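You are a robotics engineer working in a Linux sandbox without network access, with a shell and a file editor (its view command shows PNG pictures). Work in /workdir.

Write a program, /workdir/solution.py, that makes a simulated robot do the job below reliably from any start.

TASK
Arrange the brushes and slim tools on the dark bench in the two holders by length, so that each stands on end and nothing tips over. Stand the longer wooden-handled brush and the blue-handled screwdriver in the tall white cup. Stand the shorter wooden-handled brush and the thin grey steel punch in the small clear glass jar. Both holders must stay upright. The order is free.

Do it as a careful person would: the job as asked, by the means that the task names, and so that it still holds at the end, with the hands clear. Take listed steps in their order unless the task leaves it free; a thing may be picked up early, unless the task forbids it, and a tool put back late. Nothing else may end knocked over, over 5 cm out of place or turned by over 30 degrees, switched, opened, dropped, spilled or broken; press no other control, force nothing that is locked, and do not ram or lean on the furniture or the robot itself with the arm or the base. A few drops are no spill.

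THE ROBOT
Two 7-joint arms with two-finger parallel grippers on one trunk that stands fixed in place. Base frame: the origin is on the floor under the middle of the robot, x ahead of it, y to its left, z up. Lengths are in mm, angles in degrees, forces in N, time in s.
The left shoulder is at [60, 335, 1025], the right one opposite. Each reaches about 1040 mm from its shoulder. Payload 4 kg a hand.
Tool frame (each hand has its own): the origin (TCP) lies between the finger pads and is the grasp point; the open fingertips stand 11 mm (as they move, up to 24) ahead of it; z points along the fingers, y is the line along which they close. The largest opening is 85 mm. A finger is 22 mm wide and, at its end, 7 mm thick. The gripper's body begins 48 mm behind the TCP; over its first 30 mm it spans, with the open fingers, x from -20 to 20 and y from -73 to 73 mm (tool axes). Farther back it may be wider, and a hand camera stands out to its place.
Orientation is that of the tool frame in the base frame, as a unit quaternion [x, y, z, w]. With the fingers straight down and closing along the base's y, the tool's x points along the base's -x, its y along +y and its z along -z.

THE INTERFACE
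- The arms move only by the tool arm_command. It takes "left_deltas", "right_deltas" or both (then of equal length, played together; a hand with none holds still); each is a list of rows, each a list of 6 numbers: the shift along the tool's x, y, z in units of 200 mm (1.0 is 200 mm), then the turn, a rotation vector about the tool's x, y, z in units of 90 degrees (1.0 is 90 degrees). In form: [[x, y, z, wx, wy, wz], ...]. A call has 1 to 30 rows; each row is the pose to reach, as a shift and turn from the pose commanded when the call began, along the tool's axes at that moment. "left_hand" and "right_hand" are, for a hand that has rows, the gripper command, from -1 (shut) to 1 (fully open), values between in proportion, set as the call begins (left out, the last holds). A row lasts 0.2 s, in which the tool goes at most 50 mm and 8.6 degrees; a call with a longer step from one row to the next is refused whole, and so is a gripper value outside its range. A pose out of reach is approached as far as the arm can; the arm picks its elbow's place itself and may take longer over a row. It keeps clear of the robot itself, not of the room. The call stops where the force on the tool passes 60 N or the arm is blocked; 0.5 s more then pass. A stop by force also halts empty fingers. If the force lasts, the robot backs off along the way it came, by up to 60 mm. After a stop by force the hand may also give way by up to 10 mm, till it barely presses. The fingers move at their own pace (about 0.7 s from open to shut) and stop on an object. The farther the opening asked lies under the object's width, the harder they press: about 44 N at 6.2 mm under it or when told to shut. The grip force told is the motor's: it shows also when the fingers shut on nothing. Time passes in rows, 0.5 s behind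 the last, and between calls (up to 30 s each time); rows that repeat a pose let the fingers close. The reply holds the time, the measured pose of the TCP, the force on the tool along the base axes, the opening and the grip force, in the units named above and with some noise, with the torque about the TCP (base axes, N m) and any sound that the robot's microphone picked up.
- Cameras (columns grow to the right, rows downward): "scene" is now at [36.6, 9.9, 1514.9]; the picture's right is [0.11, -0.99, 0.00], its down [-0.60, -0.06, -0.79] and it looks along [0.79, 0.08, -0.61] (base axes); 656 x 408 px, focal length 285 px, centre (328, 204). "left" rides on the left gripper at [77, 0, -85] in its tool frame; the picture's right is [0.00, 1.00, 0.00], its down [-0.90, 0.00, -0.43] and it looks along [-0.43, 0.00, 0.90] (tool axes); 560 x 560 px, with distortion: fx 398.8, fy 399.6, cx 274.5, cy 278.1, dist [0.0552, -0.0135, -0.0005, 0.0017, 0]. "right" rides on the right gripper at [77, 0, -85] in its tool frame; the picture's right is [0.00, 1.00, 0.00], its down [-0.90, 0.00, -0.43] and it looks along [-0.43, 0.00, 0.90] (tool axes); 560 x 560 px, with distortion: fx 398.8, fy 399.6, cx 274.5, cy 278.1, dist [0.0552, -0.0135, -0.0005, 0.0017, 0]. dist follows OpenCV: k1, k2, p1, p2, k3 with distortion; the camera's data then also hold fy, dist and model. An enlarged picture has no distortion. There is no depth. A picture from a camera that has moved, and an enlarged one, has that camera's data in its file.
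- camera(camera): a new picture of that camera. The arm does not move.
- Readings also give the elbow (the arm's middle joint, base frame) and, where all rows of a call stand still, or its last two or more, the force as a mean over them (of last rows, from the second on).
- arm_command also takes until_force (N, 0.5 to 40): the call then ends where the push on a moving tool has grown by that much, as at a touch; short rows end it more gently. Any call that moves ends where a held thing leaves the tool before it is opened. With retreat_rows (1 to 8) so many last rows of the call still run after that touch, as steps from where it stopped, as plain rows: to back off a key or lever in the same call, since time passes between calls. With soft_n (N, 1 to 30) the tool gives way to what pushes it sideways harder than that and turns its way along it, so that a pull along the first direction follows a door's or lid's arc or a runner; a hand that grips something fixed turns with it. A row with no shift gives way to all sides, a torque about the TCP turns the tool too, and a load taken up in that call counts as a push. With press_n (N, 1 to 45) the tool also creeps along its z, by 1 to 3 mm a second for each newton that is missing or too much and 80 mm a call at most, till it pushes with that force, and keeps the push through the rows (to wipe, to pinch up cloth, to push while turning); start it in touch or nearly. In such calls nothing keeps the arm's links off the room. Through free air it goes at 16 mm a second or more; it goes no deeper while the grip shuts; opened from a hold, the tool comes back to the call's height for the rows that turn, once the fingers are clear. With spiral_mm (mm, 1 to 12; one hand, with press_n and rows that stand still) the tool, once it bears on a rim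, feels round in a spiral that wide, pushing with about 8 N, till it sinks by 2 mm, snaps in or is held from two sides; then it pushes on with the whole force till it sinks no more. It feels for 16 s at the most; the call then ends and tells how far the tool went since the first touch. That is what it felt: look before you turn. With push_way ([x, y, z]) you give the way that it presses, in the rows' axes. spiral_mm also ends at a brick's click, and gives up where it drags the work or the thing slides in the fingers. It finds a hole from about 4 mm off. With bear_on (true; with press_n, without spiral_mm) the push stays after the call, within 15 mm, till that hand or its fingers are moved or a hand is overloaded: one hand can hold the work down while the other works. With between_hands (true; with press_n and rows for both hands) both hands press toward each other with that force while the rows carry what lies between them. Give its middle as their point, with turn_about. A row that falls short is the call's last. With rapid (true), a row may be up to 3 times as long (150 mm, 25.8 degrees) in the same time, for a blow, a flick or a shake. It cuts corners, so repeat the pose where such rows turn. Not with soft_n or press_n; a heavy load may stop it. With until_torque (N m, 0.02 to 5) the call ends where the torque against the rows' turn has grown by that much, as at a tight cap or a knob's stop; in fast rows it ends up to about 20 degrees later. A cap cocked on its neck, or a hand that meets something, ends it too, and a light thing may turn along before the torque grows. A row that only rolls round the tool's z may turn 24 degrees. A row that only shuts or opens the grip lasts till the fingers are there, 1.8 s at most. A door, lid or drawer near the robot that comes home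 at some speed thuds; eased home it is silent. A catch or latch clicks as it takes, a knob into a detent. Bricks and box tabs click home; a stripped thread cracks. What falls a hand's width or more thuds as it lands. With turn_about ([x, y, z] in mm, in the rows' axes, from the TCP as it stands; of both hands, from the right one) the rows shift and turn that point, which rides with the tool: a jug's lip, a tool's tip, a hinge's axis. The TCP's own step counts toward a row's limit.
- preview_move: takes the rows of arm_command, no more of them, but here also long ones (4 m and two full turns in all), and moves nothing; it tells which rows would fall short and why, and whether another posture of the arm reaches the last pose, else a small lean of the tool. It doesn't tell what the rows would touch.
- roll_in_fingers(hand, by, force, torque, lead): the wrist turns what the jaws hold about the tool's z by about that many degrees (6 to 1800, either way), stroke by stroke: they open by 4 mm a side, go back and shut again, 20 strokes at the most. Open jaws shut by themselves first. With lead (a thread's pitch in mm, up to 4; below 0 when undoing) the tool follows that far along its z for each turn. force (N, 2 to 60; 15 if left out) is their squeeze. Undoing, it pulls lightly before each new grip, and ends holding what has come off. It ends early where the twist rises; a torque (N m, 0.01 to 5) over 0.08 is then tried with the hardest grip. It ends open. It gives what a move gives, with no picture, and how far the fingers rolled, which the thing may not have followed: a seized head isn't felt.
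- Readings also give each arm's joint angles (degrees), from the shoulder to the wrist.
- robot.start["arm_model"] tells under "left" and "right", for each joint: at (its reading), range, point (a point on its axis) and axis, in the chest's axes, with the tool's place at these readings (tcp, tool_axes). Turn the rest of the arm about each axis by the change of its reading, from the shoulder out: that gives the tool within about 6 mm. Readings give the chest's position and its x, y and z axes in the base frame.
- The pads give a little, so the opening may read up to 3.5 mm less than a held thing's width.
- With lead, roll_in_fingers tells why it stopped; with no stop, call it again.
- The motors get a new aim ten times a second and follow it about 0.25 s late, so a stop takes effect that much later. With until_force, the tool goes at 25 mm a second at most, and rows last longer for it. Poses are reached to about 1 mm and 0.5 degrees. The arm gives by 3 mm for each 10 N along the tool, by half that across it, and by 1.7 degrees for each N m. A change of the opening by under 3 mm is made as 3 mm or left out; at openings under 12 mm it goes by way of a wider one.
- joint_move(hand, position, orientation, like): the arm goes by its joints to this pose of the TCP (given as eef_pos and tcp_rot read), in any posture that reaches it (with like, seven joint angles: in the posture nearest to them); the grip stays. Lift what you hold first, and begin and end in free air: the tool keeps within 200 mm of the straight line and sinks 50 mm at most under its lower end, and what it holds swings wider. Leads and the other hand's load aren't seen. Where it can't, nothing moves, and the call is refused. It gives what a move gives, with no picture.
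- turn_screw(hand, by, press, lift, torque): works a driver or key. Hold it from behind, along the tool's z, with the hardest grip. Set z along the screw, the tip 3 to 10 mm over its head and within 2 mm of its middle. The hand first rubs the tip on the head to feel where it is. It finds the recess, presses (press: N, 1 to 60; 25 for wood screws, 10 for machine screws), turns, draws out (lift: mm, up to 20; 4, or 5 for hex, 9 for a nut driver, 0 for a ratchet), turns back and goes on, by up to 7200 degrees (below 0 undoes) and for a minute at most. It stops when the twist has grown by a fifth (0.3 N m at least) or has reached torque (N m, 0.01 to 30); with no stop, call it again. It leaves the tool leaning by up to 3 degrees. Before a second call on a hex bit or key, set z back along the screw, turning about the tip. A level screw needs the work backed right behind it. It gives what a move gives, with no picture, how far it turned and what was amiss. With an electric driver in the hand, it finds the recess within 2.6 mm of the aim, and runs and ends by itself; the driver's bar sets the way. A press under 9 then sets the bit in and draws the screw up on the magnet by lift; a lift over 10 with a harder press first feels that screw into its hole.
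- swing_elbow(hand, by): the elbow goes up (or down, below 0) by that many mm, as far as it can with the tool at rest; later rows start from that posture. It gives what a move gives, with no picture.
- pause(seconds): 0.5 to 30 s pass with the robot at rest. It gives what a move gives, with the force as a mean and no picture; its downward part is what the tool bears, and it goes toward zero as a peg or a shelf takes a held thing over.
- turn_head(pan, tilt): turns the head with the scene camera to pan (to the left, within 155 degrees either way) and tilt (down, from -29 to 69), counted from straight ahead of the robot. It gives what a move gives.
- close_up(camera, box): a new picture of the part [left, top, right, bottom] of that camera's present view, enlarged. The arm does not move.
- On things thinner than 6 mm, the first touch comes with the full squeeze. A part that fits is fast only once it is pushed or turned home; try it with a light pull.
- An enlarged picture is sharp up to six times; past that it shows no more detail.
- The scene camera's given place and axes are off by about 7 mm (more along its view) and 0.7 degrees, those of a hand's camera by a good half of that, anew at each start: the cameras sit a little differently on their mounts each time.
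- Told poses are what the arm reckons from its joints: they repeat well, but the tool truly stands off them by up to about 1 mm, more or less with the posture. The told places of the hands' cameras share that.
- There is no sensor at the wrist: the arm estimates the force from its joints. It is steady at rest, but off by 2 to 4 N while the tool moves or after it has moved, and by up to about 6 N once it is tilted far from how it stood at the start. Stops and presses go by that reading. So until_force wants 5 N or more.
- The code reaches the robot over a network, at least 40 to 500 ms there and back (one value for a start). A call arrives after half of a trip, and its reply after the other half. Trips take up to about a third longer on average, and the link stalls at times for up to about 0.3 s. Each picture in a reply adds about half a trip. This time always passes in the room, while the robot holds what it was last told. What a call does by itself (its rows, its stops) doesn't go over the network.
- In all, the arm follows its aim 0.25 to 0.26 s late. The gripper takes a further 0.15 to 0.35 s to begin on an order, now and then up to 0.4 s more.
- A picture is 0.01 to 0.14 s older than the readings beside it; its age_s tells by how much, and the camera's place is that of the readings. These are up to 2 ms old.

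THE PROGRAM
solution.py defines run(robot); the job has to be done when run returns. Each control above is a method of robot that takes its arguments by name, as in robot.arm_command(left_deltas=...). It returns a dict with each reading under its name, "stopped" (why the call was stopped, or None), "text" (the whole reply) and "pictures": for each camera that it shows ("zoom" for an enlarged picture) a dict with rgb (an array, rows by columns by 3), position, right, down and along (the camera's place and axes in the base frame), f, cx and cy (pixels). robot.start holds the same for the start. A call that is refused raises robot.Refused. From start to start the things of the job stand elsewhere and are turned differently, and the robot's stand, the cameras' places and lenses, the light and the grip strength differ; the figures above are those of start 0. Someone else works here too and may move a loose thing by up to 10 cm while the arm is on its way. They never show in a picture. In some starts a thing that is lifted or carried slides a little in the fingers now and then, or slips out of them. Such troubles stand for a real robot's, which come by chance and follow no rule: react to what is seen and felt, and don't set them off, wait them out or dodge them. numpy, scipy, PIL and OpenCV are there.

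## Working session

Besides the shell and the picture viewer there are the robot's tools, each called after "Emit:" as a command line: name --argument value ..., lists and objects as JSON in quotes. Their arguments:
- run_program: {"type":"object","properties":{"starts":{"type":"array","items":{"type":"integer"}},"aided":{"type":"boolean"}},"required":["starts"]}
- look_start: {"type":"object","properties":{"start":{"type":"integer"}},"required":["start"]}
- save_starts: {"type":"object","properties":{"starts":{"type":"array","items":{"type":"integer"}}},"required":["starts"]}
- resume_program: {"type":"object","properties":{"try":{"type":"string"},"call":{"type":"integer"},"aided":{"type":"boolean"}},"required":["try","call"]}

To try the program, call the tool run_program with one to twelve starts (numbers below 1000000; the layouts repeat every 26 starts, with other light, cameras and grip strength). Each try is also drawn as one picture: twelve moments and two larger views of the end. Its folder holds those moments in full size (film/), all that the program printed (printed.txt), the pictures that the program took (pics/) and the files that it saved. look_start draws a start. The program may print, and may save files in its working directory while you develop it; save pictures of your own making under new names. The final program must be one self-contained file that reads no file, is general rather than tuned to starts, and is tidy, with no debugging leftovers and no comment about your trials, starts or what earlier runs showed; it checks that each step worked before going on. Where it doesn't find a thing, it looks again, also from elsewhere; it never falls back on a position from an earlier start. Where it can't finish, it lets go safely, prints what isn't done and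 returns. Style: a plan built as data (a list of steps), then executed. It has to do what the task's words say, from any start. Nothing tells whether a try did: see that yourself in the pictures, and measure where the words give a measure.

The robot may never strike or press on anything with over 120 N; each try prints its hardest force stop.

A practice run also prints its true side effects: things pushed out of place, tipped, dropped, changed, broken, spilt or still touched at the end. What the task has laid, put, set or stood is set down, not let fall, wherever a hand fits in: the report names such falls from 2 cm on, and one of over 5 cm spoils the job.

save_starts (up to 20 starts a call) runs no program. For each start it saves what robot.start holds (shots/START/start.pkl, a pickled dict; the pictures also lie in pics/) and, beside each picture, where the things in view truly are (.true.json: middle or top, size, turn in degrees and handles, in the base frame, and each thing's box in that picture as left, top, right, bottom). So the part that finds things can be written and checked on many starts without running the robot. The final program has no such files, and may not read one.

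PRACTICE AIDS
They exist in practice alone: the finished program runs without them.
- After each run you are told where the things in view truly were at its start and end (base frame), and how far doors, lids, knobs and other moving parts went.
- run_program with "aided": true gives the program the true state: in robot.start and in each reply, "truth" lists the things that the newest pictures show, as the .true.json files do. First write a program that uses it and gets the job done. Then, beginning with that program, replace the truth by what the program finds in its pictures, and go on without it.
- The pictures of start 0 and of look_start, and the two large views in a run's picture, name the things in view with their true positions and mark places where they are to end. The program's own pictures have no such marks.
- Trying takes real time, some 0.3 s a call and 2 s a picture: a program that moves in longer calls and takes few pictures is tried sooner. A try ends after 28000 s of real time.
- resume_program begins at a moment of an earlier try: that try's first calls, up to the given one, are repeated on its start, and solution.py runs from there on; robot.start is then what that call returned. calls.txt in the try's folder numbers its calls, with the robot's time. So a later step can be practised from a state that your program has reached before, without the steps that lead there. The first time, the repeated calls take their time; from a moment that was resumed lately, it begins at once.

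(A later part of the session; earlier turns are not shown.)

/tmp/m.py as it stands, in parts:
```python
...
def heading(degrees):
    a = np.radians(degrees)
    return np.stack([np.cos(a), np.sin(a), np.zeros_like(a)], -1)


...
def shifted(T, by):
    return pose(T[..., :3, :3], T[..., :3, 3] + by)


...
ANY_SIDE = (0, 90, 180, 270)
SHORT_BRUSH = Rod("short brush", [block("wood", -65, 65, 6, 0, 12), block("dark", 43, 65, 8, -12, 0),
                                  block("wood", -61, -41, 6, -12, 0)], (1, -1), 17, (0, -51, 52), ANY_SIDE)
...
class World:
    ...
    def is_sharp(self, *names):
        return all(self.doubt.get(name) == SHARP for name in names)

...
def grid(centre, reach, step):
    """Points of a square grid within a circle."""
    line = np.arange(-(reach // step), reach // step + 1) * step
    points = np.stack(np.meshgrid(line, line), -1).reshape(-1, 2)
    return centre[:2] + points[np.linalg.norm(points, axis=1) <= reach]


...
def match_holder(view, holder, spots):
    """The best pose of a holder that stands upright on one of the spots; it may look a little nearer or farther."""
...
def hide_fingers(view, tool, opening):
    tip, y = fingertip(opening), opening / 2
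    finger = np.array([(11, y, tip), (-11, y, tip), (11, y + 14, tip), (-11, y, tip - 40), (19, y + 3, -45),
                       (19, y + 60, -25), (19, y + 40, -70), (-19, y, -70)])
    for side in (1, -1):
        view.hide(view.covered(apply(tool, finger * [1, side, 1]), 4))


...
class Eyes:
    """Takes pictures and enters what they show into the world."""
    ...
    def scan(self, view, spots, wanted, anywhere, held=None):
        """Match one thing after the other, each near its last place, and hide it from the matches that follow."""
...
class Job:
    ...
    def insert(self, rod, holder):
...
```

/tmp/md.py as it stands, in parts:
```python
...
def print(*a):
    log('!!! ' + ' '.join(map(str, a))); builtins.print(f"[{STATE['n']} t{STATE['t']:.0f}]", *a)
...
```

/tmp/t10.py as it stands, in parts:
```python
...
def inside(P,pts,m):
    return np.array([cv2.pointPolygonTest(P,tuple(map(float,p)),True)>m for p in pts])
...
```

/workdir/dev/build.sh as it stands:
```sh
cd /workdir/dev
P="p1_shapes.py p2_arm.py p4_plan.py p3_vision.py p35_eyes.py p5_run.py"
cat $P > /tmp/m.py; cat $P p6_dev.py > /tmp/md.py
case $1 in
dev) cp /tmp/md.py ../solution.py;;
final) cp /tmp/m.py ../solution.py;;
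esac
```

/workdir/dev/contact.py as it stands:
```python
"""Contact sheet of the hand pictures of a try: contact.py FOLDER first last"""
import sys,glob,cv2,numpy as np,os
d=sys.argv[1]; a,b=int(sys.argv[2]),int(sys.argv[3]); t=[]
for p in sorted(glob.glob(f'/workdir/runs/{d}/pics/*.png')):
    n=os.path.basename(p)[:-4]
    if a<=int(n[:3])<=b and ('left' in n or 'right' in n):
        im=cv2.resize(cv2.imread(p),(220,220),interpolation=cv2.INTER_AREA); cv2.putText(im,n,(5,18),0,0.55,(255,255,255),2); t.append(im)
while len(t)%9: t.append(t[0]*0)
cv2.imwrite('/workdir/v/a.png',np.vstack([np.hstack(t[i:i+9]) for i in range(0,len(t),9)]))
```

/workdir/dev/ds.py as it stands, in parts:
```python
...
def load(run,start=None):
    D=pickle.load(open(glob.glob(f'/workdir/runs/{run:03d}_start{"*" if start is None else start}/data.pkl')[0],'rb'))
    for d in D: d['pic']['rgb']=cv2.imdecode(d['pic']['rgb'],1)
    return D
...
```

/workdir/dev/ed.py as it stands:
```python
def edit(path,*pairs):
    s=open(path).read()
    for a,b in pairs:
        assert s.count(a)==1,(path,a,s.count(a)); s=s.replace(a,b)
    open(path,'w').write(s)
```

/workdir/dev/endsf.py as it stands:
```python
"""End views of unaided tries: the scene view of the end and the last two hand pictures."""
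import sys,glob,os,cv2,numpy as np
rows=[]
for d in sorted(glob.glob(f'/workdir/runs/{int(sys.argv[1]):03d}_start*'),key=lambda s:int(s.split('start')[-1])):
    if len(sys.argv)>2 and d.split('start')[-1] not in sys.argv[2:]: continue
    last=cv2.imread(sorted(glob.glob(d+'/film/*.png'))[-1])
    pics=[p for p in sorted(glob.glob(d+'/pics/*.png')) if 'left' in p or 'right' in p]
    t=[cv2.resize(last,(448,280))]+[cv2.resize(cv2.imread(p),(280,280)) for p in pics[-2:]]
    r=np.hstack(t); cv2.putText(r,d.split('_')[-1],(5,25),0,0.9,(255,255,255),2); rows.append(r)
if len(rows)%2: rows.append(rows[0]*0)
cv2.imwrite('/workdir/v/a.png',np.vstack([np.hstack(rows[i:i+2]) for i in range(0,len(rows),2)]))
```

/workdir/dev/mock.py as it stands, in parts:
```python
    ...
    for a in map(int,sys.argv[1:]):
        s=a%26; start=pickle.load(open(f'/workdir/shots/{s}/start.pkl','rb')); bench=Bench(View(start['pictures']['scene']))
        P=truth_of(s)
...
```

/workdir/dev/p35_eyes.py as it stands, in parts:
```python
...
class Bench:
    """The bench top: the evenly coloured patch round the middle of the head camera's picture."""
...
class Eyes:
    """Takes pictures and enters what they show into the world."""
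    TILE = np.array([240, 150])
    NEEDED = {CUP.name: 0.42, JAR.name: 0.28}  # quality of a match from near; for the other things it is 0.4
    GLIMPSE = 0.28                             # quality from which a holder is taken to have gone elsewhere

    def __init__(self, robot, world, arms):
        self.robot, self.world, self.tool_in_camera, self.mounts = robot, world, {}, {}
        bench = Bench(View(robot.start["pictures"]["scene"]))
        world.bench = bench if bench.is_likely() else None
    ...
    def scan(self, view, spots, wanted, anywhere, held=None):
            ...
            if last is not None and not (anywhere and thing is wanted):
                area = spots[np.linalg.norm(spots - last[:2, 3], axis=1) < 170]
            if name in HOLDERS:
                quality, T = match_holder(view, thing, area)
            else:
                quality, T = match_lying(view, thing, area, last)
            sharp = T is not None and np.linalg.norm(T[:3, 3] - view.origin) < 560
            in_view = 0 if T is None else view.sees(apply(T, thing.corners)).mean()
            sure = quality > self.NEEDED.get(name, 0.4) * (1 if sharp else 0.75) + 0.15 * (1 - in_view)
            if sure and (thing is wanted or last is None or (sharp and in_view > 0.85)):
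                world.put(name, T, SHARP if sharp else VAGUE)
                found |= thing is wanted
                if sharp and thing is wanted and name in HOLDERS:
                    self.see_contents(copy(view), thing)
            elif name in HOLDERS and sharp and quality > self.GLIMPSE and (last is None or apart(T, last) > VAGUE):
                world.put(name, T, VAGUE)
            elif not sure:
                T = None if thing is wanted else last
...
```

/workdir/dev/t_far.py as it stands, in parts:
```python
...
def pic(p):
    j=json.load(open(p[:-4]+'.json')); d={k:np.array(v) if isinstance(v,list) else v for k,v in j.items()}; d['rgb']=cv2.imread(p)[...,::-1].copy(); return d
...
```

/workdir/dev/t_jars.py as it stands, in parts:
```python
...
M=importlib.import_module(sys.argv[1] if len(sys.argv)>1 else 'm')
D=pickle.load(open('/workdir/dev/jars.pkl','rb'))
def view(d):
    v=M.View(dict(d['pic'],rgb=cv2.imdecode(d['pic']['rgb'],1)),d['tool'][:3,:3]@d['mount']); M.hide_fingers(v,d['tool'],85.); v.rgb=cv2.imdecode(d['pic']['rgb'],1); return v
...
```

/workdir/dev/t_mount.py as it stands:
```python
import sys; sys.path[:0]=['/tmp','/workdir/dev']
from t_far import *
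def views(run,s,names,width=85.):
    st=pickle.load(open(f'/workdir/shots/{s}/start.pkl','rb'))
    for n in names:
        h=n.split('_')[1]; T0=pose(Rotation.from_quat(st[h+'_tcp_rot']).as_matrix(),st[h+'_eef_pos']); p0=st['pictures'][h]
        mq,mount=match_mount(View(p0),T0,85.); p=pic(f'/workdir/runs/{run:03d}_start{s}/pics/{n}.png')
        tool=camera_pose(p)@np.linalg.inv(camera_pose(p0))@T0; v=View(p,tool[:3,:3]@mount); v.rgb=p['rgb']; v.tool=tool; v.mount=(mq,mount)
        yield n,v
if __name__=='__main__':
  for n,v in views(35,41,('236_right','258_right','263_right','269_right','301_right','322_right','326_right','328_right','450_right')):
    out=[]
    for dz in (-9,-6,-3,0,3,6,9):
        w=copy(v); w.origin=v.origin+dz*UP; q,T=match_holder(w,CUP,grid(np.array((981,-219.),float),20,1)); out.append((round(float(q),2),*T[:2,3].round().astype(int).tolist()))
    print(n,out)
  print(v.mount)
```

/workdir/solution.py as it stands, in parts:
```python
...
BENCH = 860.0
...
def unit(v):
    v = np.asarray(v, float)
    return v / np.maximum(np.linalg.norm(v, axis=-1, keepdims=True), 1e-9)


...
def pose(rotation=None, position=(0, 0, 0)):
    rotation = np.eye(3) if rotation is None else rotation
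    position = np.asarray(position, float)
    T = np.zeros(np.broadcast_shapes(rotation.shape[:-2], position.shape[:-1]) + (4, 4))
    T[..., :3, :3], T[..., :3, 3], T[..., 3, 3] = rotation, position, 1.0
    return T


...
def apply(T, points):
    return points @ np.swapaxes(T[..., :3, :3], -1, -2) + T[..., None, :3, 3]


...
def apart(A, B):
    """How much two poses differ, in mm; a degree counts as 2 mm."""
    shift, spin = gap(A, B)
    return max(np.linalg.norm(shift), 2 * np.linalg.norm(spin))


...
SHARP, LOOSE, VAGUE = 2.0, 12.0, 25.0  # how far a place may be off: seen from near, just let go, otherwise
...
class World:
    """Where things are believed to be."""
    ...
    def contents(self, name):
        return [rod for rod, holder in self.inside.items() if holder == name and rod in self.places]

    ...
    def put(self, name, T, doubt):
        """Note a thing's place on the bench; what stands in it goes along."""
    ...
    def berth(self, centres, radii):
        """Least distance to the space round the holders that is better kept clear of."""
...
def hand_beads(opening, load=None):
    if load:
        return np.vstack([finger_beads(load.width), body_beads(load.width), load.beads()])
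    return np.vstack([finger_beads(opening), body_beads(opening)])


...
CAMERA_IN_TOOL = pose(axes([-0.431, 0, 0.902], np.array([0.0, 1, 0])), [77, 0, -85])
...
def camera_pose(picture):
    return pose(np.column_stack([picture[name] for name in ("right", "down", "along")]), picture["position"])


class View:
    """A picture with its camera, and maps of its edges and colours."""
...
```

```bash
cd /workdir; python3 - <<'E'
import pickle,numpy as np
O=pickle.load(open('/tmp/jars_out.pkl','rb'))
from itertools import groupby
for s,g in groupby(O,key=lambda x:x['start']):
    g=list(g)
    print(s,' | '.join(f"{x['name'][:3]} q{x['q']:.2f} e{x['e']:.0f} s{x['sin']:.2f} el{x['elev']:.0f} d{x['dist']:.0f}" + (' J!' if x['jq']<.28 else '')+(' B!' if x['q0']<.35 else '') for x in g if x['q0']>.2 and (x['e']<8 or x['q']>.2 or s in (132,142))))
E
```

```text
50 131 q0.65 e1 s0.45 el59 d232 | 252 q0.67 e11 s0.27 el60 d227
51 076 q0.37 e17 s0.21 el88 d234 | 127 q0.72 e9 s0.35 el88 d234 | 265 q0.70 e7 s0.37 el88 d234
39 160 q0.20 e5 s0.12 el72 d236 | 170 q0.74 e0 s0.48 el57 d234 | 197 q0.19 e7 s0.21 el73 d236 | 205 q0.75 e1 s0.48 el57 d234 | 454 q0.19 e4 s0.26 el72 d296 | 463 q0.69 e1 s0.31 el58 d293
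40 161 q0.57 e1 s0.42 el71 d230 | 263 q0.70 e1 s0.59 el57 d230
41 134 q0.23 e18 s0.20 el72 d228 | 179 q0.21 e0 s0.11 el72 d228 | 188 q0.74 e5 s0.62 el57 d233 | 453 q0.78 e11 s0.41 el71 d233
42 085 q0.22 e28 s0.10 el88 d229 | 129 q0.55 e9 s0.29 el88 d230 | 234 q0.52 e9 s0.29 el89 d229
43 127 q0.68 e0 s0.45 el58 d230 | 230 q0.62 e0 s0.51 el59 d228
44 129 q0.13 e3 s0.10 el72 d225 | 131 q0.10 e2 s0.13 el73 d374 | 135 q0.65 e0 s0.64 el44 d225 | 226 q0.65 e0 s0.37 el72 d293
45 123 q0.25 e25 s0.20 el88 d230 | 163 q0.55 e7 s0.25 el88 d231 | 206 q0.60 e5 s0.25 el88 d231 | 241 q0.60 e6 s0.26 el89 d231 | 339 q0.49 e14 s0.33 el89 d230
46 085 q0.30 e19 s0.21 el88 d222 | 128 q0.44 e14 s0.30 el88 d222 | 163 q0.44 e12 s0.25 el88 d222 | 195 q0.46 e10 s0.24 el88 d222 | 291 q0.44 e13 s0.29 el88 d223
47 081 q0.23 e33 s0.32 el88 d230 | 130 q0.45 e13 s0.24 el88 d230 | 134 q0.20 e18 s0.19 el58 d231 B! | 139 q0.69 e1 s0.66 el45 d231 | 347 q0.28 e14 s0.28 el87 d230 | 352 q0.66 e1 s0.56 el58 d230
48 162 q0.49 e12 s0.25 el87 d233 | 282 q0.34 e7 s0.21 el88 d294
49 082 q0.21 e36 s0.13 el72 d226 | 123 q0.58 e1 s0.32 el72 d226 | 228 q0.57 e1 s0.32 el72 d226
67 127 q0.75 e0 s0.36 el72 d240 | 227 q0.37 e0 s0.17 el72 d234
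76 129 q0.64 e1 s0.36 el59 d229 | 241 q0.64 e1 s0.35 el59 d237
77 077 q0.33 e39 s0.30 el88 d236 | 126 q0.53 e9 s0.25 el88 d236 | 262 q0.51 e11 s0.28 el88 d236
130 158 q0.65 e1 s0.47 el58 d235 | 257 q0.59 e1 s0.54 el58 d385
135 130 q0.45 e11 s0.26 el88 d235 | 160 q0.43 e6 s0.23 el88 d240 | 249 q0.44 e15 s0.34 el88 d240
138 155 q0.13 e8 s0.16 el73 d227 | 239 q0.47 e4 s0.27 el72 d228 | 334 q0.16 e1 s0.09 el72 d289 | 343 q0.55 e0 s0.30 el72 d288
131 104 q0.21 e33 s0.16 el88 d224 | 160 q0.61 e5 s0.26 el88 d225 | 255 q0.18 e5 s0.23 el72 d284 | 265 q0.66 e1 s0.26 el72 d223
132 084 q0.17 e19 s0.24 el72 d230 | 127 q0.27 e6 s0.14 el72 d229 | 130 q0.29 e4 s0.18 el72 d380 J! | 132 q0.56 e0 s0.48 el58 d381 J! | 203 q0.28 e1 s0.38 el60 d284 | 449 q0.24 e7 s0.13 el72 d230
133 119 q0.38 e20 s0.23 el87 d233 | 162 q0.44 e9 s0.26 el86 d233 | 272 q0.45 e6 s0.27 el87 d233
134 171 q0.52 e10 s0.26 el88 d229 | 259 q0.45 e12 s0.31 el88 d229
136 143 q0.65 e0 s0.38 el72 d227 | 252 q0.56 e0 s0.30 el71 d232
137 075 q0.21 e31 s0.15 el87 d227 | 126 q0.26 e29 s0.28 el71 d227 | 132 q0.62 e0 s0.38 el71 d227 | 229 q0.52 e11 s0.25 el87 d226
139 153 q0.13 e7 s0.28 el73 d227 | 199 q0.20 e7 s0.17 el72 d229 | 212 q0.58 e0 s0.44 el59 d228 | 304 q0.46 e7 s0.25 el73 d226
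140 146 q0.18 e0 s0.27 el58 d235 | 152 q0.49 e5 s0.20 el58 d295 | 257 q0.18 e7 s0.29 el60 d285 | 269 q0.41 e0 s0.15 el58 d236
141 160 q0.77 e9 s0.35 el89 d229 | 269 q0.58 e0 s0.69 el72 d234
142 126 q0.15 e29 s0.14 el72 d235 | 189 q0.20 e14 s0.26 el72 d233 | 192 q0.21 e18 s0.19 el72 d383 | 202 q0.51 e0 s0.29 el72 d294 J! | 292 q0.21 e17 s0.16 el71 d235 | 300 q0.31 e4 s0.17 el72 d294 | 304 q0.65 e1 s0.54 el58 d235 J! | 477 q0.35 e5 s0.28 el71 d296 | 480 q0.65 e0 s0.54 el58 d234 J! | 487 q0.55 e1 s0.57 el46 d233
```

```bash
cd /workdir; cat > dev/t_lenient.py <<'E'
import sys; sys.argv=['','m']; sys.path.insert(0,'/workdir/dev')
from t_jars import *
def one(d):
    v=view(d); rng=np.random.default_rng(d['start']); out=[]
    q,T=M.match_holder(v,M.JAR,M.grid(d['jar']+[.6,.7,0],170,2))
    for a in rng.uniform(0,360,4):
        c=d['jar']+rng.uniform(20,100)*M.heading(a); qf,Tf=M.match_holder(v,M.JAR,M.grid(c,4,2))
        if np.linalg.norm(Tf[:2,3]-c[:2])<5: out.append(qf)
    return d['start'],d['name'],q,np.linalg.norm(T[:2,3]-d['jar'][:2]),out
if __name__=='__main__':
    with Pool(2) as p: R=p.map(one,D,4)
    print('q',np.percentile([r[2] for r in R],[0,3,10,50]).round(2))
    print('low',[(r[0],r[1][:3],round(float(r[2]),2),round(float(r[3]),1)) for r in R if r[2]<.3])
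    print('err q>=.3',np.percentile([r[3] for r in R if r[2]>=.3],[50,90,100]).round(1))
    f=[q for r in R for q in r[4]]; print('at a wrong place',len(f),np.percentile(f,[50,90,99,100]).round(2))
E
time OMP_NUM_THREADS=1 python3 dev/t_lenient.py
```

```text
q [0.24 0.28 0.31 0.4 ]
low [(39, '463', 0.3, 1.0), (44, '131', 0.29, 2.1), (131, '265', 0.3, 2.0), (132, '130', 0.25, 3.9), (132, '132', 0.24, 4.4), (142, '202', 0.26, 1.7), (142, '300', 0.28, 1.7), (142, '304', 0.28, 1.1), (142, '477', 0.29, 0.8), (142, '480', 0.28, 0.9)]
err q>=.3 [1.1 2.1 4.4]
at a wrong place 173 [0.03 0.05 0.1  0.1 ]
real	0m45.702s
user	1m19.924s
sys	0m9.329s
```

```bash
cd /workdir; mkdir -p dev_old/v23; cp dev/p[1-6]*.py dev_old/v23/; python3 - <<'E'
import sys; sys.path.insert(0,'dev')
from ed import edit
edit('dev/p35_eyes.py',
('''            sure = quality > self.NEEDED.get(name, 0.4) * (1 if sharp else 0.75) + 0.15 * (1 - in_view)
''','''            filled = T is not None and world.contents(name) and apart(T, last) < 6  # its contents hide some outline
            sure = quality > self.NEEDED.get(name, 0.4) * (0.75 if filled or not sharp else 1) + 0.15 * (1 - in_view)
'''))
E
sh dev/build.sh none
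OMP_NUM_THREADS=1 python3 - <<'E'
import sys; sys.path[:0]=['/tmp','/workdir/dev']
from t_far import *
st=pickle.load(open('/workdir/shots/138/start.pkl','rb')); w=World(); w.bench=Bench(View(st['pictures']['scene']))
w.put('cup',pose(None,[625.,-54,BENCH]),SHARP)
p=pic('/workdir/runs/038_start138/pics/029_right.png'); C=camera_pose(p); tool=C@np.linalg.inv(CAMERA_IN_TOOL); b=hand_beads(85)
d=C[:3,:3]@unit(np.array([0,-.14,1])); print('camera',C[:3,3].round(),'aims at (z=860)',(C[:3,3]+d*(860-C[2,3])/d[2]).round(),'(z=950)',(C[:3,3]+d*(950-C[2,3])/d[2]).round())
print('berth',w.berth(apply(tool,b[:,:3]),b[:,3]))
E
grep -n "^def apart" -A6 solution.py
```

```text
camera [ 674.  108. 1123.] aims at (z=860) [674. 109. 860.] (z=950) [674. 109. 950.]
berth -4.927984939547741
85:def apart(A, B):
86-    """How much two poses differ, in mm; a degree counts as 2 mm."""
87-    shift, spin = gap(A, B)
88-    return max(np.linalg.norm(shift), 2 * np.linalg.norm(spin))
89-
90-
91-def lifted(points, height=0.0):
```

```bash
cd /workdir; cp dev_old/final_v23.py /tmp/m23.py; cat > dev/t_scan.py <<'E'
import sys,pickle; sys.path[:0]=['/tmp','/workdir/dev']
import m,m23,numpy as np,cv2
D=pickle.load(open('/workdir/dev/jars.pkl','rb')); O={(o['start'],o['name']):o for o in pickle.load(open('/tmp/jars_out.pkl','rb'))}
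for s,before,name in ((132,'127_left','132_left'),(142,'189_right','202_left'),(142,'189_right','304_left')):
    d0=next(d for d in D if (d['start'],d['name'][:3])==(s,before[:3])); d=next(d for d in D if (d['start'],d['name'][:3])==(s,name[:3])); o=O[s,d0['name']]
    st=pickle.load(open(f'/workdir/shots/{s}/start.pkl','rb')); res=[]
    for M,off in ((m23,0),(m,0),(m,40)):
        w=M.World(); w.bench=M.Bench(M.View(st['pictures']['scene'])); shift=np.array([off,0,0.])
        w.put('jar',M.shifted(d0['T'],shift),M.SHARP)
        for n,T,doubt in (('short brush',o['B'],M.SHARP),('punch',o['T'],M.LOOSE)): w.put(n,M.shifted(T,shift),doubt); w.inside[n]='jar'
        e=M.Eyes.__new__(M.Eyes); e.world=w
        v=M.View(dict(d['pic'],rgb=cv2.imdecode(d['pic']['rgb'],1)),d['tool'][:3,:3]@d['mount']); M.hide_fingers(v,d['tool'],85.)
        found=e.scan(v,M.grid(d['jar'],200,2),M.JAR,False); res.append((M.__name__,off,bool(found),w.is_sharp('punch'),(w.places['jar'][:2,3]-d['jar'][:2]).round().tolist()))
    print(s,name,res)
E
OMP_NUM_THREADS=1 python3 dev/t_scan.py; sh dev/build.sh final; cp solution.py dev_old/final_v24.py; diff dev_old/final_v23.py solution.py; awk 'length>125' solution.py | wc -l; OMP_NUM_THREADS=1 timeout 400 python3 dev/mock.py 2 12 24 2>&1 | grep -v "^  "
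```

```text
132 132_left [('m23', 0, False, False, [3.0, 1.0]), ('m', 0, True, True, [4.0, -2.0]), ('m', 40, False, False, [43.0, 1.0])]
142 202_left [('m23', 0, False, False, [2.0, 0.0]), ('m', 0, True, True, [-2.0, -0.0]), ('m', 40, False, False, [42.0, 0.0])]
142 304_left [('m23', 0, False, False, [2.0, 0.0]), ('m', 0, True, True, [-1.0, 0.0]), ('m', 40, False, False, [42.0, 0.0])]
1273c1273,1274
<             sure = quality > self.NEEDED.get(name, 0.4) * (1 if sharp else 0.75) + 0.15 * (1 - in_view)
---
>             filled = T is not None and world.contents(name) and apart(T, last) < 6  # its contents hide some outline
>             sure = quality > self.NEEDED.get(name, 0.4) * (0.75 if filled or not sharp else 1) + 0.15 * (1 - in_view)
0
--- 2
Done: all four stand in their holders.
--- 12
Done: all four stand in their holders.
--- 24
Done: all four stand in their holders.
```

Emit:
run_program --starts '[156,158,160,163,164,168,169,170,173,177,180,181]'

```text
start 156: the program ran to its end; ended at 457 s after 196 calls; force stops 0; side effects: none; picture: runs/048_start156/film.png
truly, at the start (base frame, mm): paste brush middle [651.0, 88.0, 872.0], turned -61.0 degrees; catch jar middle [962.0, 172.0, 905.0], turned 141.0 degrees; pin punch middle [569.0, 246.0, 865.0], turned -142.0 degrees; brass brush middle [697.0, -305.0, 875.0], turned -129.0 degrees; condensate cup middle [780.0, 150.0, 935.0], turned 145.0 degrees; screwdriver middle [552.0, 65.0, 872.0], turned -70.0 degrees
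truly, at the end (base frame, mm): paste brush middle [968.0, 182.0, 929.0], turned -112.0 degrees; catch jar middle [962.0, 172.0, 905.0], turned 141.0 degrees; pin punch middle [953.0, 169.0, 928.0], turned -18.0 degrees; brass brush middle [799.0, 140.0, 965.0], turned -48.0 degrees; condensate cup middle [782.0, 151.0, 935.0], turned 143.0 degrees; screwdriver middle [776.0, 172.0, 954.0], turned -71.0 degrees
Done: all four stand in their holders.

start 158: the program ran to its end; ended at 598 s after 270 calls; force stops 0; side effects: none; picture: runs/048_start158/film.png
truly, at the start (base frame, mm): paste brush middle [604.0, 350.0, 872.0], turned -81.0 degrees; catch jar middle [895.0, 270.0, 905.0], turned -112.0 degrees; pin punch middle [738.0, 479.0, 865.0], turned -8.0 degrees; brass brush middle [745.0, -203.0, 875.0], turned -14.0 degrees; condensate cup middle [562.0, -71.0, 935.0], turned 5.0 degrees; screwdriver middle [648.0, 71.0, 872.0], turned 94.0 degrees
truly, at the end (base frame, mm): paste brush middle [904.0, 278.0, 929.0], turned -119.0 degrees; catch jar middle [895.0, 270.0, 905.0], turned -112.0 degrees; pin punch middle [883.0, 261.0, 933.0], turned 21.0 degrees; brass brush middle [564.0, -44.0, 959.0], turned -94.0 degrees; condensate cup middle [562.0, -71.0, 935.0], turned 5.0 degrees; screwdriver middle [537.0, -70.0, 954.0], turned 0.0 degrees
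insert 'long brush' 'cup': the long brush slipped out of the fingers
Done: all four stand in their holders.

start 160: the program ran to its end; ended at 553 s after 228 calls; force stops 0; side effects: none; picture: runs/048_start160/film.png
truly, at the start (base frame, mm): paste brush middle [521.0, 305.0, 872.0], turned 33.0 degrees; catch jar middle [585.0, 195.0, 905.0], turned 60.0 degrees; pin punch middle [808.0, 379.0, 865.0], turned -99.0 degrees; brass brush middle [673.0, -114.0, 875.0], turned 108.0 degrees; condensate cup middle [767.0, 194.0, 935.0], turned -54.0 degrees; screwdriver middle [552.0, 20.0, 872.0], turned 3.0 degrees
truly, at the end (base frame, mm): paste brush middle [587.0, 182.0, 929.0], turned 73.0 degrees; catch jar middle [585.0, 195.0, 905.0], turned 61.0 degrees; pin punch middle [592.0, 192.0, 928.0], turned 134.0 degrees; brass brush middle [782.0, 180.0, 964.0], turned -52.0 degrees; condensate cup middle [767.0, 194.0, 935.0], turned -54.0 degrees; screwdriver middle [758.0, 215.0, 954.0], turned -63.0 degrees
fetch 'long brush' 'cup': the long brush slipped out of the fingers
Done: all four stand in their holders.

start 163: the program ran to its end; ended at 438 s after 189 calls; force stops 0; side effects: none; picture: runs/048_start163/film.png
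truly, at the start (base frame, mm): paste brush middle [375.0, 391.0, 872.0], turned 49.0 degrees; catch jar middle [306.0, 590.0, 905.0], turned -173.0 degrees; pin punch middle [342.0, 891.0, 865.0], turned 12.0 degrees; brass brush middle [704.0, 436.0, 875.0], turned -91.0 degrees; condensate cup middle [618.0, 600.0, 935.0], turned 81.0 degrees; screwdriver middle [510.0, 513.0, 872.0], turned -26.0 degrees
truly, at the end (base frame, mm): paste brush middle [304.0, 608.0, 927.0], turned 99.0 degrees; catch jar middle [306.0, 590.0, 905.0], turned -173.0 degrees; pin punch middle [298.0, 589.0, 928.0], turned -17.0 degrees; brass brush middle [637.0, 596.0, 964.0], turned -7.0 degrees; condensate cup middle [618.0, 600.0, 935.0], turned 82.0 degrees; screwdriver middle [596.0, 610.0, 954.0], turned -20.0 degrees
Done: all four stand in their holders.

start 164: the program ran to its end; ended at 599 s after 234 calls; force stops 0; side effects: none; picture: runs/048_start164/film.png
truly, at the start (base frame, mm): paste brush middle [677.0, 112.0, 872.0], turned -130.0 degrees; catch jar middle [754.0, -92.0, 905.0], turned -11.0 degrees; pin punch middle [765.0, 224.0, 865.0], turned -107.0 degrees; brass brush middle [867.0, -414.0, 875.0], turned -145.0 degrees; condensate cup middle [625.0, -54.0, 935.0], turned 179.0 degrees; screwdriver middle [634.0, -296.0, 872.0], turned 27.0 degrees
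truly, at the end (base frame, mm): paste brush middle [768.0, -99.0, 929.0], turned -18.0 degrees; catch jar middle [754.0, -92.0, 905.0], turned -11.0 degrees; pin punch middle [742.0, -102.0, 933.0], turned 57.0 degrees; brass brush middle [644.0, -57.0, 964.0], turned -11.0 degrees; condensate cup middle [625.0, -54.0, 935.0], turned 179.0 degrees; screwdriver middle [605.0, -46.0, 954.0], turned -21.0 degrees
Done: all four stand in their holders.

start 168: the program ran to its end; ended at 528 s after 214 calls; force stops 0; side effects: none; picture: runs/048_start168/film.png
truly, at the start (base frame, mm): paste brush middle [513.0, 179.0, 872.0], turned 104.0 degrees; catch jar middle [811.0, 22.0, 905.0], turned -82.0 degrees; pin punch middle [625.0, 212.0, 865.0], turned 166.0 degrees; brass brush middle [614.0, -213.0, 875.0], turned 105.0 degrees; condensate cup middle [577.0, -25.0, 935.0], turned -29.0 degrees; screwdriver middle [461.0, -171.0, 872.0], turned -98.0 degrees
truly, at the end (base frame, mm): paste brush middle [823.0, 11.0, 927.0], turned -47.0 degrees; catch jar middle [811.0, 22.0, 905.0], turned -83.0 degrees; pin punch middle [795.0, 16.0, 934.0], turned 38.0 degrees; brass brush middle [587.0, 1.0, 959.0], turned -107.0 degrees; condensate cup middle [577.0, -25.0, 935.0], turned -28.0 degrees; screwdriver middle [573.0, -49.0, 954.0], turned 58.0 degrees
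Done: all four stand in their holders.

start 169: the program ran to its end; ended at 1055 s after 417 calls; force stops 0; side effects: none; picture: runs/048_start169/film.png
truly, at the start (base frame, mm): paste brush middle [556.0, 8.0, 872.0], turned -152.0 degrees; catch jar middle [923.0, -70.0, 905.0], turned -20.0 degrees; pin punch middle [943.0, 46.0, 865.0], turned 20.0 degrees; brass brush middle [706.0, -510.0, 875.0], turned 68.0 degrees; condensate cup middle [917.0, -177.0, 935.0], turned -16.0 degrees; screwdriver middle [749.0, -284.0, 872.0], turned 85.0 degrees
truly, at the end (base frame, mm): paste brush middle [931.0, -57.0, 929.0], turned 84.0 degrees; catch jar middle [922.0, -70.0, 905.0], turned -20.0 degrees; pin punch middle [915.0, -74.0, 928.0], turned -2.0 degrees; brass brush middle [910.0, -145.0, 965.0], turned -97.0 degrees; condensate cup middle [904.0, -165.0, 935.0], turned -14.0 degrees; screwdriver middle [912.0, -175.0, 948.0], turned 30.0 degrees
truly, parts that move: blue cabinet door turns from 0 (shut) to 100 (open) degrees: 0 at the start, 0 to 0 on the way, 0 at the end
insert 'punch' 'jar': the punch cannot be stood in the jar from this grip
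insert 'long brush' 'cup': the long brush cannot be stood in the cup from this grip
lay 'long brush': the long brush did not come to rest at the expected height
lay 'long brush': the long brush did not come to rest at the expected height
lay 'long brush': the long brush slipped out of the fingers
confirm 'cup': the long brush is not in the cup
fetch 'long brush' 'cup': the long brush slipped out of the fingers
Done: all four stand in their holders.

start 170: the program ran to its end; ended at 551 s after 224 calls; force stops 0; side effects: none; picture: runs/048_start170/film.png
truly, at the start (base frame, mm): paste brush middle [557.0, 102.0, 872.0], turned -69.0 degrees; catch jar middle [934.0, -101.0, 905.0], turned 58.0 degrees; pin punch middle [762.0, 309.0, 865.0], turned 118.0 degrees; brass brush middle [716.0, -320.0, 875.0], turned -14.0 degrees; condensate cup middle [911.0, -356.0, 935.0], turned -66.0 degrees; screwdriver middle [507.0, -218.0, 872.0], turned 76.0 degrees
truly, at the end (base frame, mm): paste brush middle [935.0, -112.0, 929.0], turned -86.0 degrees; catch jar middle [934.0, -101.0, 905.0], turned 58.0 degrees; pin punch middle [935.0, -85.0, 934.0], turned -87.0 degrees; brass brush middle [939.0, -366.0, 960.0], turned 163.0 degrees; condensate cup middle [911.0, -356.0, 935.0], turned -66.0 degrees; screwdriver middle [897.0, -335.0, 954.0], turned -71.0 degrees
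Done: all four stand in their holders.

start 173: the program ran to its end; ended at 440 s after 188 calls; force stops 0; side effects: none; picture: runs/048_start173/film.png
truly, at the start (base frame, mm): paste brush middle [629.0, 387.0, 872.0], turned 76.0 degrees; catch jar middle [976.0, 148.0, 905.0], turned -110.0 degrees; pin punch middle [527.0, 396.0, 865.0], turned -77.0 degrees; brass brush middle [703.0, -27.0, 875.0], turned -7.0 degrees; condensate cup middle [882.0, -43.0, 935.0], turned -117.0 degrees; screwdriver middle [586.0, 174.0, 872.0], turned 74.0 degrees
truly, at the end (base frame, mm): paste brush middle [977.0, 150.0, 929.0], turned 34.0 degrees; catch jar middle [976.0, 148.0, 905.0], turned -110.0 degrees; pin punch middle [968.0, 134.0, 934.0], turned 51.0 degrees; brass brush middle [906.0, -31.0, 960.0], turned -157.0 degrees; condensate cup middle [883.0, -43.0, 935.0], turned -117.0 degrees; screwdriver middle [898.0, -56.0, 953.0], turned -160.0 degrees
Done: all four stand in their holders.

start 177: the program ran to its end; ended at 715 s after 294 calls; force stops 0; side effects: none; picture: runs/048_start177/film.png
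truly, at the start (base frame, mm): paste brush middle [616.0, 95.0, 872.0], turned 174.0 degrees; catch jar middle [777.0, 261.0, 905.0], turned 25.0 degrees; pin punch middle [630.0, 427.0, 865.0], turned -115.0 degrees; brass brush middle [784.0, -291.0, 875.0], turned -7.0 degrees; condensate cup middle [790.0, -125.0, 935.0], turned -30.0 degrees; screwdriver middle [584.0, 19.0, 872.0], turned 5.0 degrees
truly, at the end (base frame, mm): paste brush middle [763.0, 251.0, 927.0], turned -146.0 degrees; catch jar middle [777.0, 261.0, 905.0], turned 25.0 degrees; pin punch middle [784.0, 268.0, 929.0], turned 173.0 degrees; brass brush middle [791.0, -153.0, 959.0], turned 95.0 degrees; condensate cup middle [791.0, -125.0, 935.0], turned -31.0 degrees; screwdriver middle [812.0, -109.0, 954.0], turned -143.0 degrees
fetch 'short brush' 'jar': the short brush slipped out of the fingers
insert 'long brush' 'cup': the long brush slipped out of the fingers
Done: all four stand in their holders.

start 180: the program ran to its end; ended at 443 s after 194 calls; force stops 0; side effects: none; picture: runs/048_start180/film.png
truly, at the start (base frame, mm): paste brush middle [560.0, 170.0, 872.0], turned -38.0 degrees; catch jar middle [976.0, 92.0, 905.0], turned 130.0 degrees; pin punch middle [670.0, 297.0, 865.0], turned 53.0 degrees; brass brush middle [793.0, -185.0, 875.0], turned 115.0 degrees; condensate cup middle [984.0, -248.0, 935.0], turned -65.0 degrees; screwdriver middle [607.0, -252.0, 872.0], turned 158.0 degrees
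truly, at the end (base frame, mm): paste brush middle [982.0, 101.0, 929.0], turned -111.0 degrees; catch jar middle [976.0, 92.0, 905.0], turned 129.0 degrees; pin punch middle [967.0, 78.0, 934.0], turned 65.0 degrees; brass brush middle [988.0, -267.0, 964.0], turned -81.0 degrees; condensate cup middle [984.0, -248.0, 935.0], turned -64.0 degrees; screwdriver middle [981.0, -225.0, 954.0], turned -80.0 degrees
Done: all four stand in their holders.

start 181: the program ran to its end; ended at 589 s after 235 calls; force stops 0; side effects: none; picture: runs/048_start181/film.png
truly, at the start (base frame, mm): paste brush middle [797.0, 149.0, 872.0], turned 178.0 degrees; catch jar middle [755.0, 356.0, 905.0], turned -129.0 degrees; pin punch middle [655.0, 499.0, 865.0], turned 99.0 degrees; brass brush middle [820.0, -178.0, 875.0], turned -14.0 degrees; condensate cup middle [1010.0, -83.0, 935.0], turned -75.0 degrees; screwdriver middle [585.0, 281.0, 872.0], turned 108.0 degrees
truly, at the end (base frame, mm): paste brush middle [769.0, 366.0, 927.0], turned 36.0 degrees; catch jar middle [755.0, 356.0, 905.0], turned -129.0 degrees; pin punch middle [748.0, 371.0, 934.0], turned -69.0 degrees; brass brush middle [1037.0, -72.0, 960.0], turned -153.0 degrees; condensate cup middle [1010.0, -83.0, 935.0], turned -75.0 degrees; screwdriver middle [988.0, -90.0, 954.0], turned 13.0 degrees
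Done: all four stand in their holders.
```

```bash
cd /workdir; OMP_NUM_THREADS=1 python3 dev/endsf.py 48; python3 -c "
import cv2; im=cv2.imread('/workdir/v/a.png'); cv2.imwrite('/workdir/v/ends48.png',cv2.resize(im,None,fx=.7,fy=.7,interpolation=cv2.INTER_AREA))"; python3 dev/contact.py 048_start169 200 400;  python3 -c "
import cv2; im=cv2.imread('/workdir/v/a.png'); cv2.imwrite('/workdir/v/a.png',cv2.resize(im,None,fx=.85,fy=.85,interpolation=cv2.INTER_AREA))"
```

```text
(no output)
```

View /workdir/v/ends48.png

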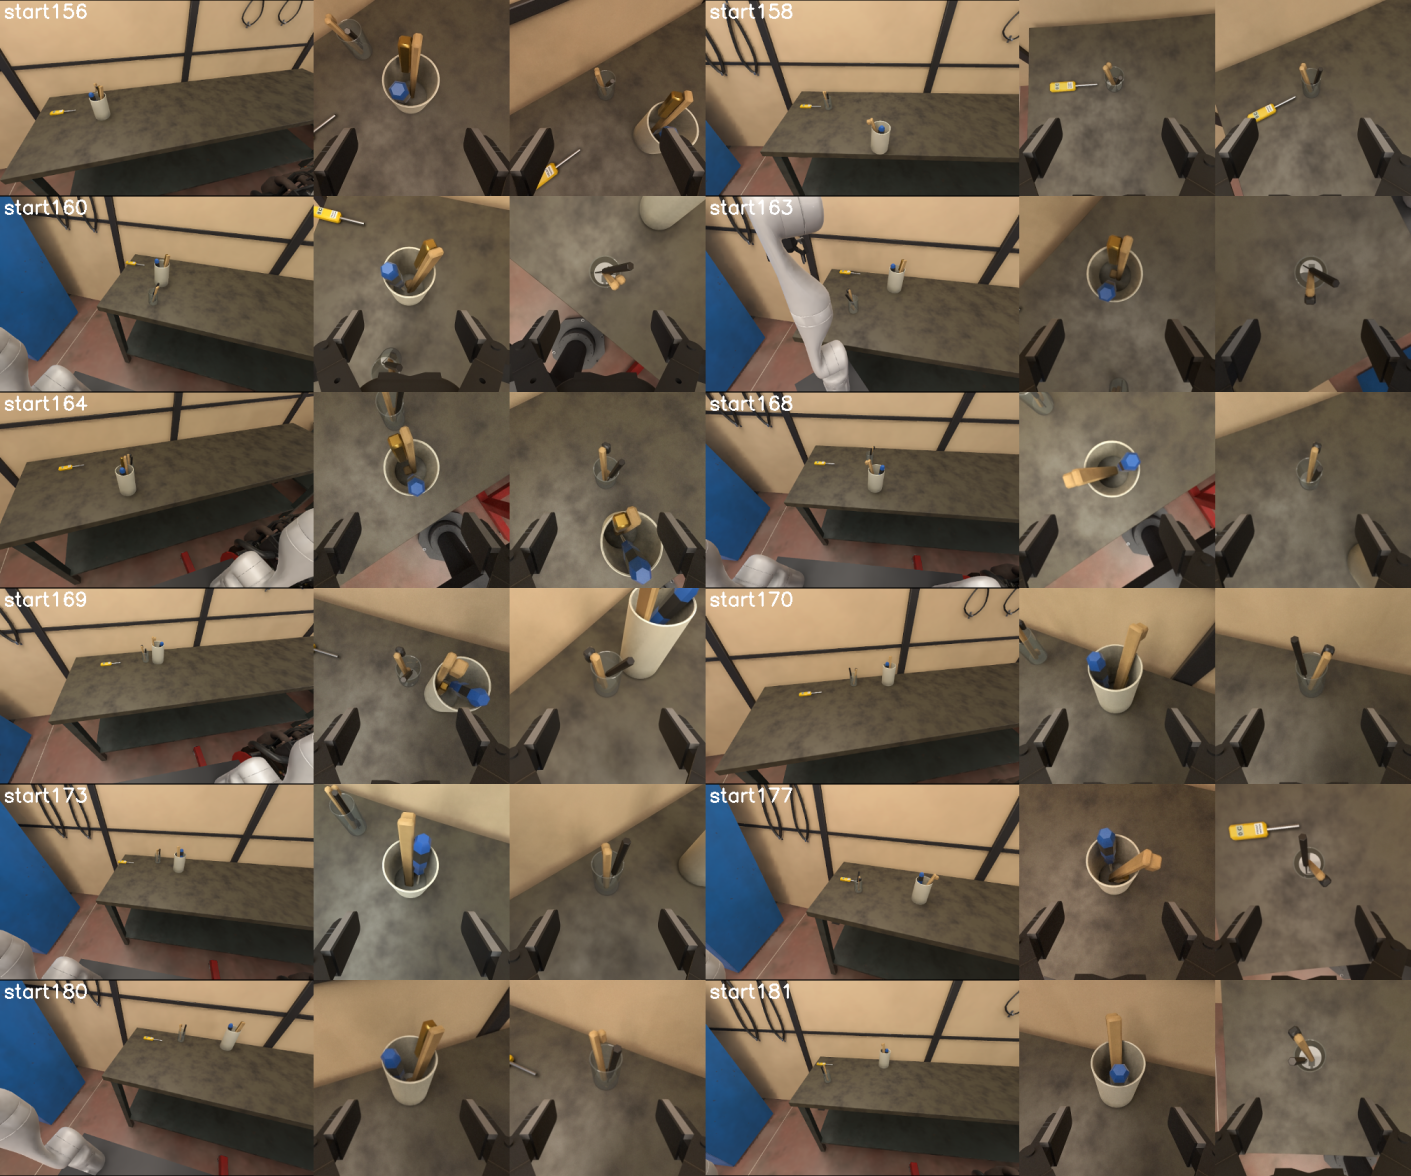

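View /workdir/v/a.png

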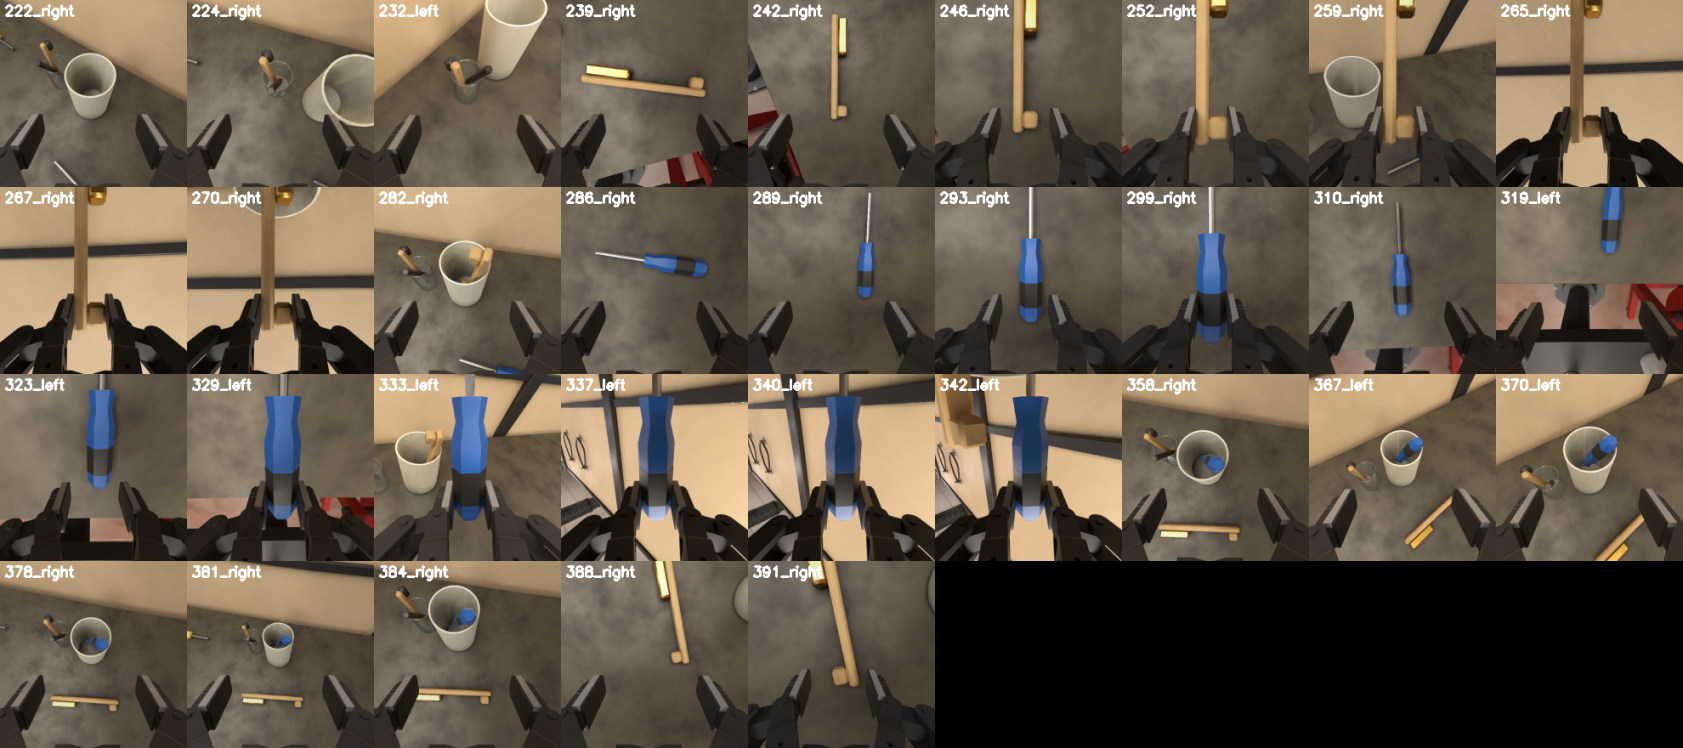

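```bash
cd /workdir; python3 - <<'E'
import glob,os
d='/workdir/runs/048_start169'
L=[l.split() for l in open(d+'/calls.txt')]
files=[os.path.basename(f) for f in sorted(glob.glob(d+'/pics/*.png')) if '/000' not in f]
k=0; out=[]
for l in L:
    n=''
    if l[-1] in('camera','close_up'): n=files[k]; k+=1
    out.append((l[0],l[1],l[-1][:3],n))
i=next(i for i,o in enumerate(out) if o[3].startswith('333')); j=next(i for i,o in enumerate(out) if o[3].startswith('358'))
print(out[i:j+1])
E
ls runs/048_start169/film; sed -n 1,200p dev/p2_arm.py | grep -n "def hand_beads" -A24
```

```text
[('283', '684.4', 'cam', '333_left.png'), ('284', '690.1', 'joi', ''), ('285', '693.8', 'joi', ''), ('286', '697.3', 'joi', ''), ('287', '697.5', 'cam', '337_left.png'), ('288', '700.0', 'arm', ''), ('289', '700.3', 'cam', '340_left.png'), ('290', '706.0', 'arm', ''), ('291', '706.3', 'cam', '342_left.png'), ('292', '711.4', 'arm', ''), ('293', '713.0', 'arm', ''), ('294', '716.5', 'arm', ''), ('295', '718.3', 'arm', ''), ('296', '721.0', 'arm', ''), ('297', '723.9', 'joi', ''), ('298', '725.8', 'joi', ''), ('299', '728.6', 'joi', ''), ('300', '731.4', 'joi', ''), ('301', '734.1', 'joi', ''), ('302', '736.8', 'joi', ''), ('303', '740.0', 'joi', ''), ('304', '743.0', 'joi', ''), ('305', '745.2', 'joi', ''), ('306', '745.5', 'cam', '358_right.png')]
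00_0s.png
01_37s.png
02_77s.png
03_114s.png
04_165s.png
05_232s.png
06_365s.png
07_509s.png
08_664s.png
09_781s.png
10_919s.png
11_1055s.png
```

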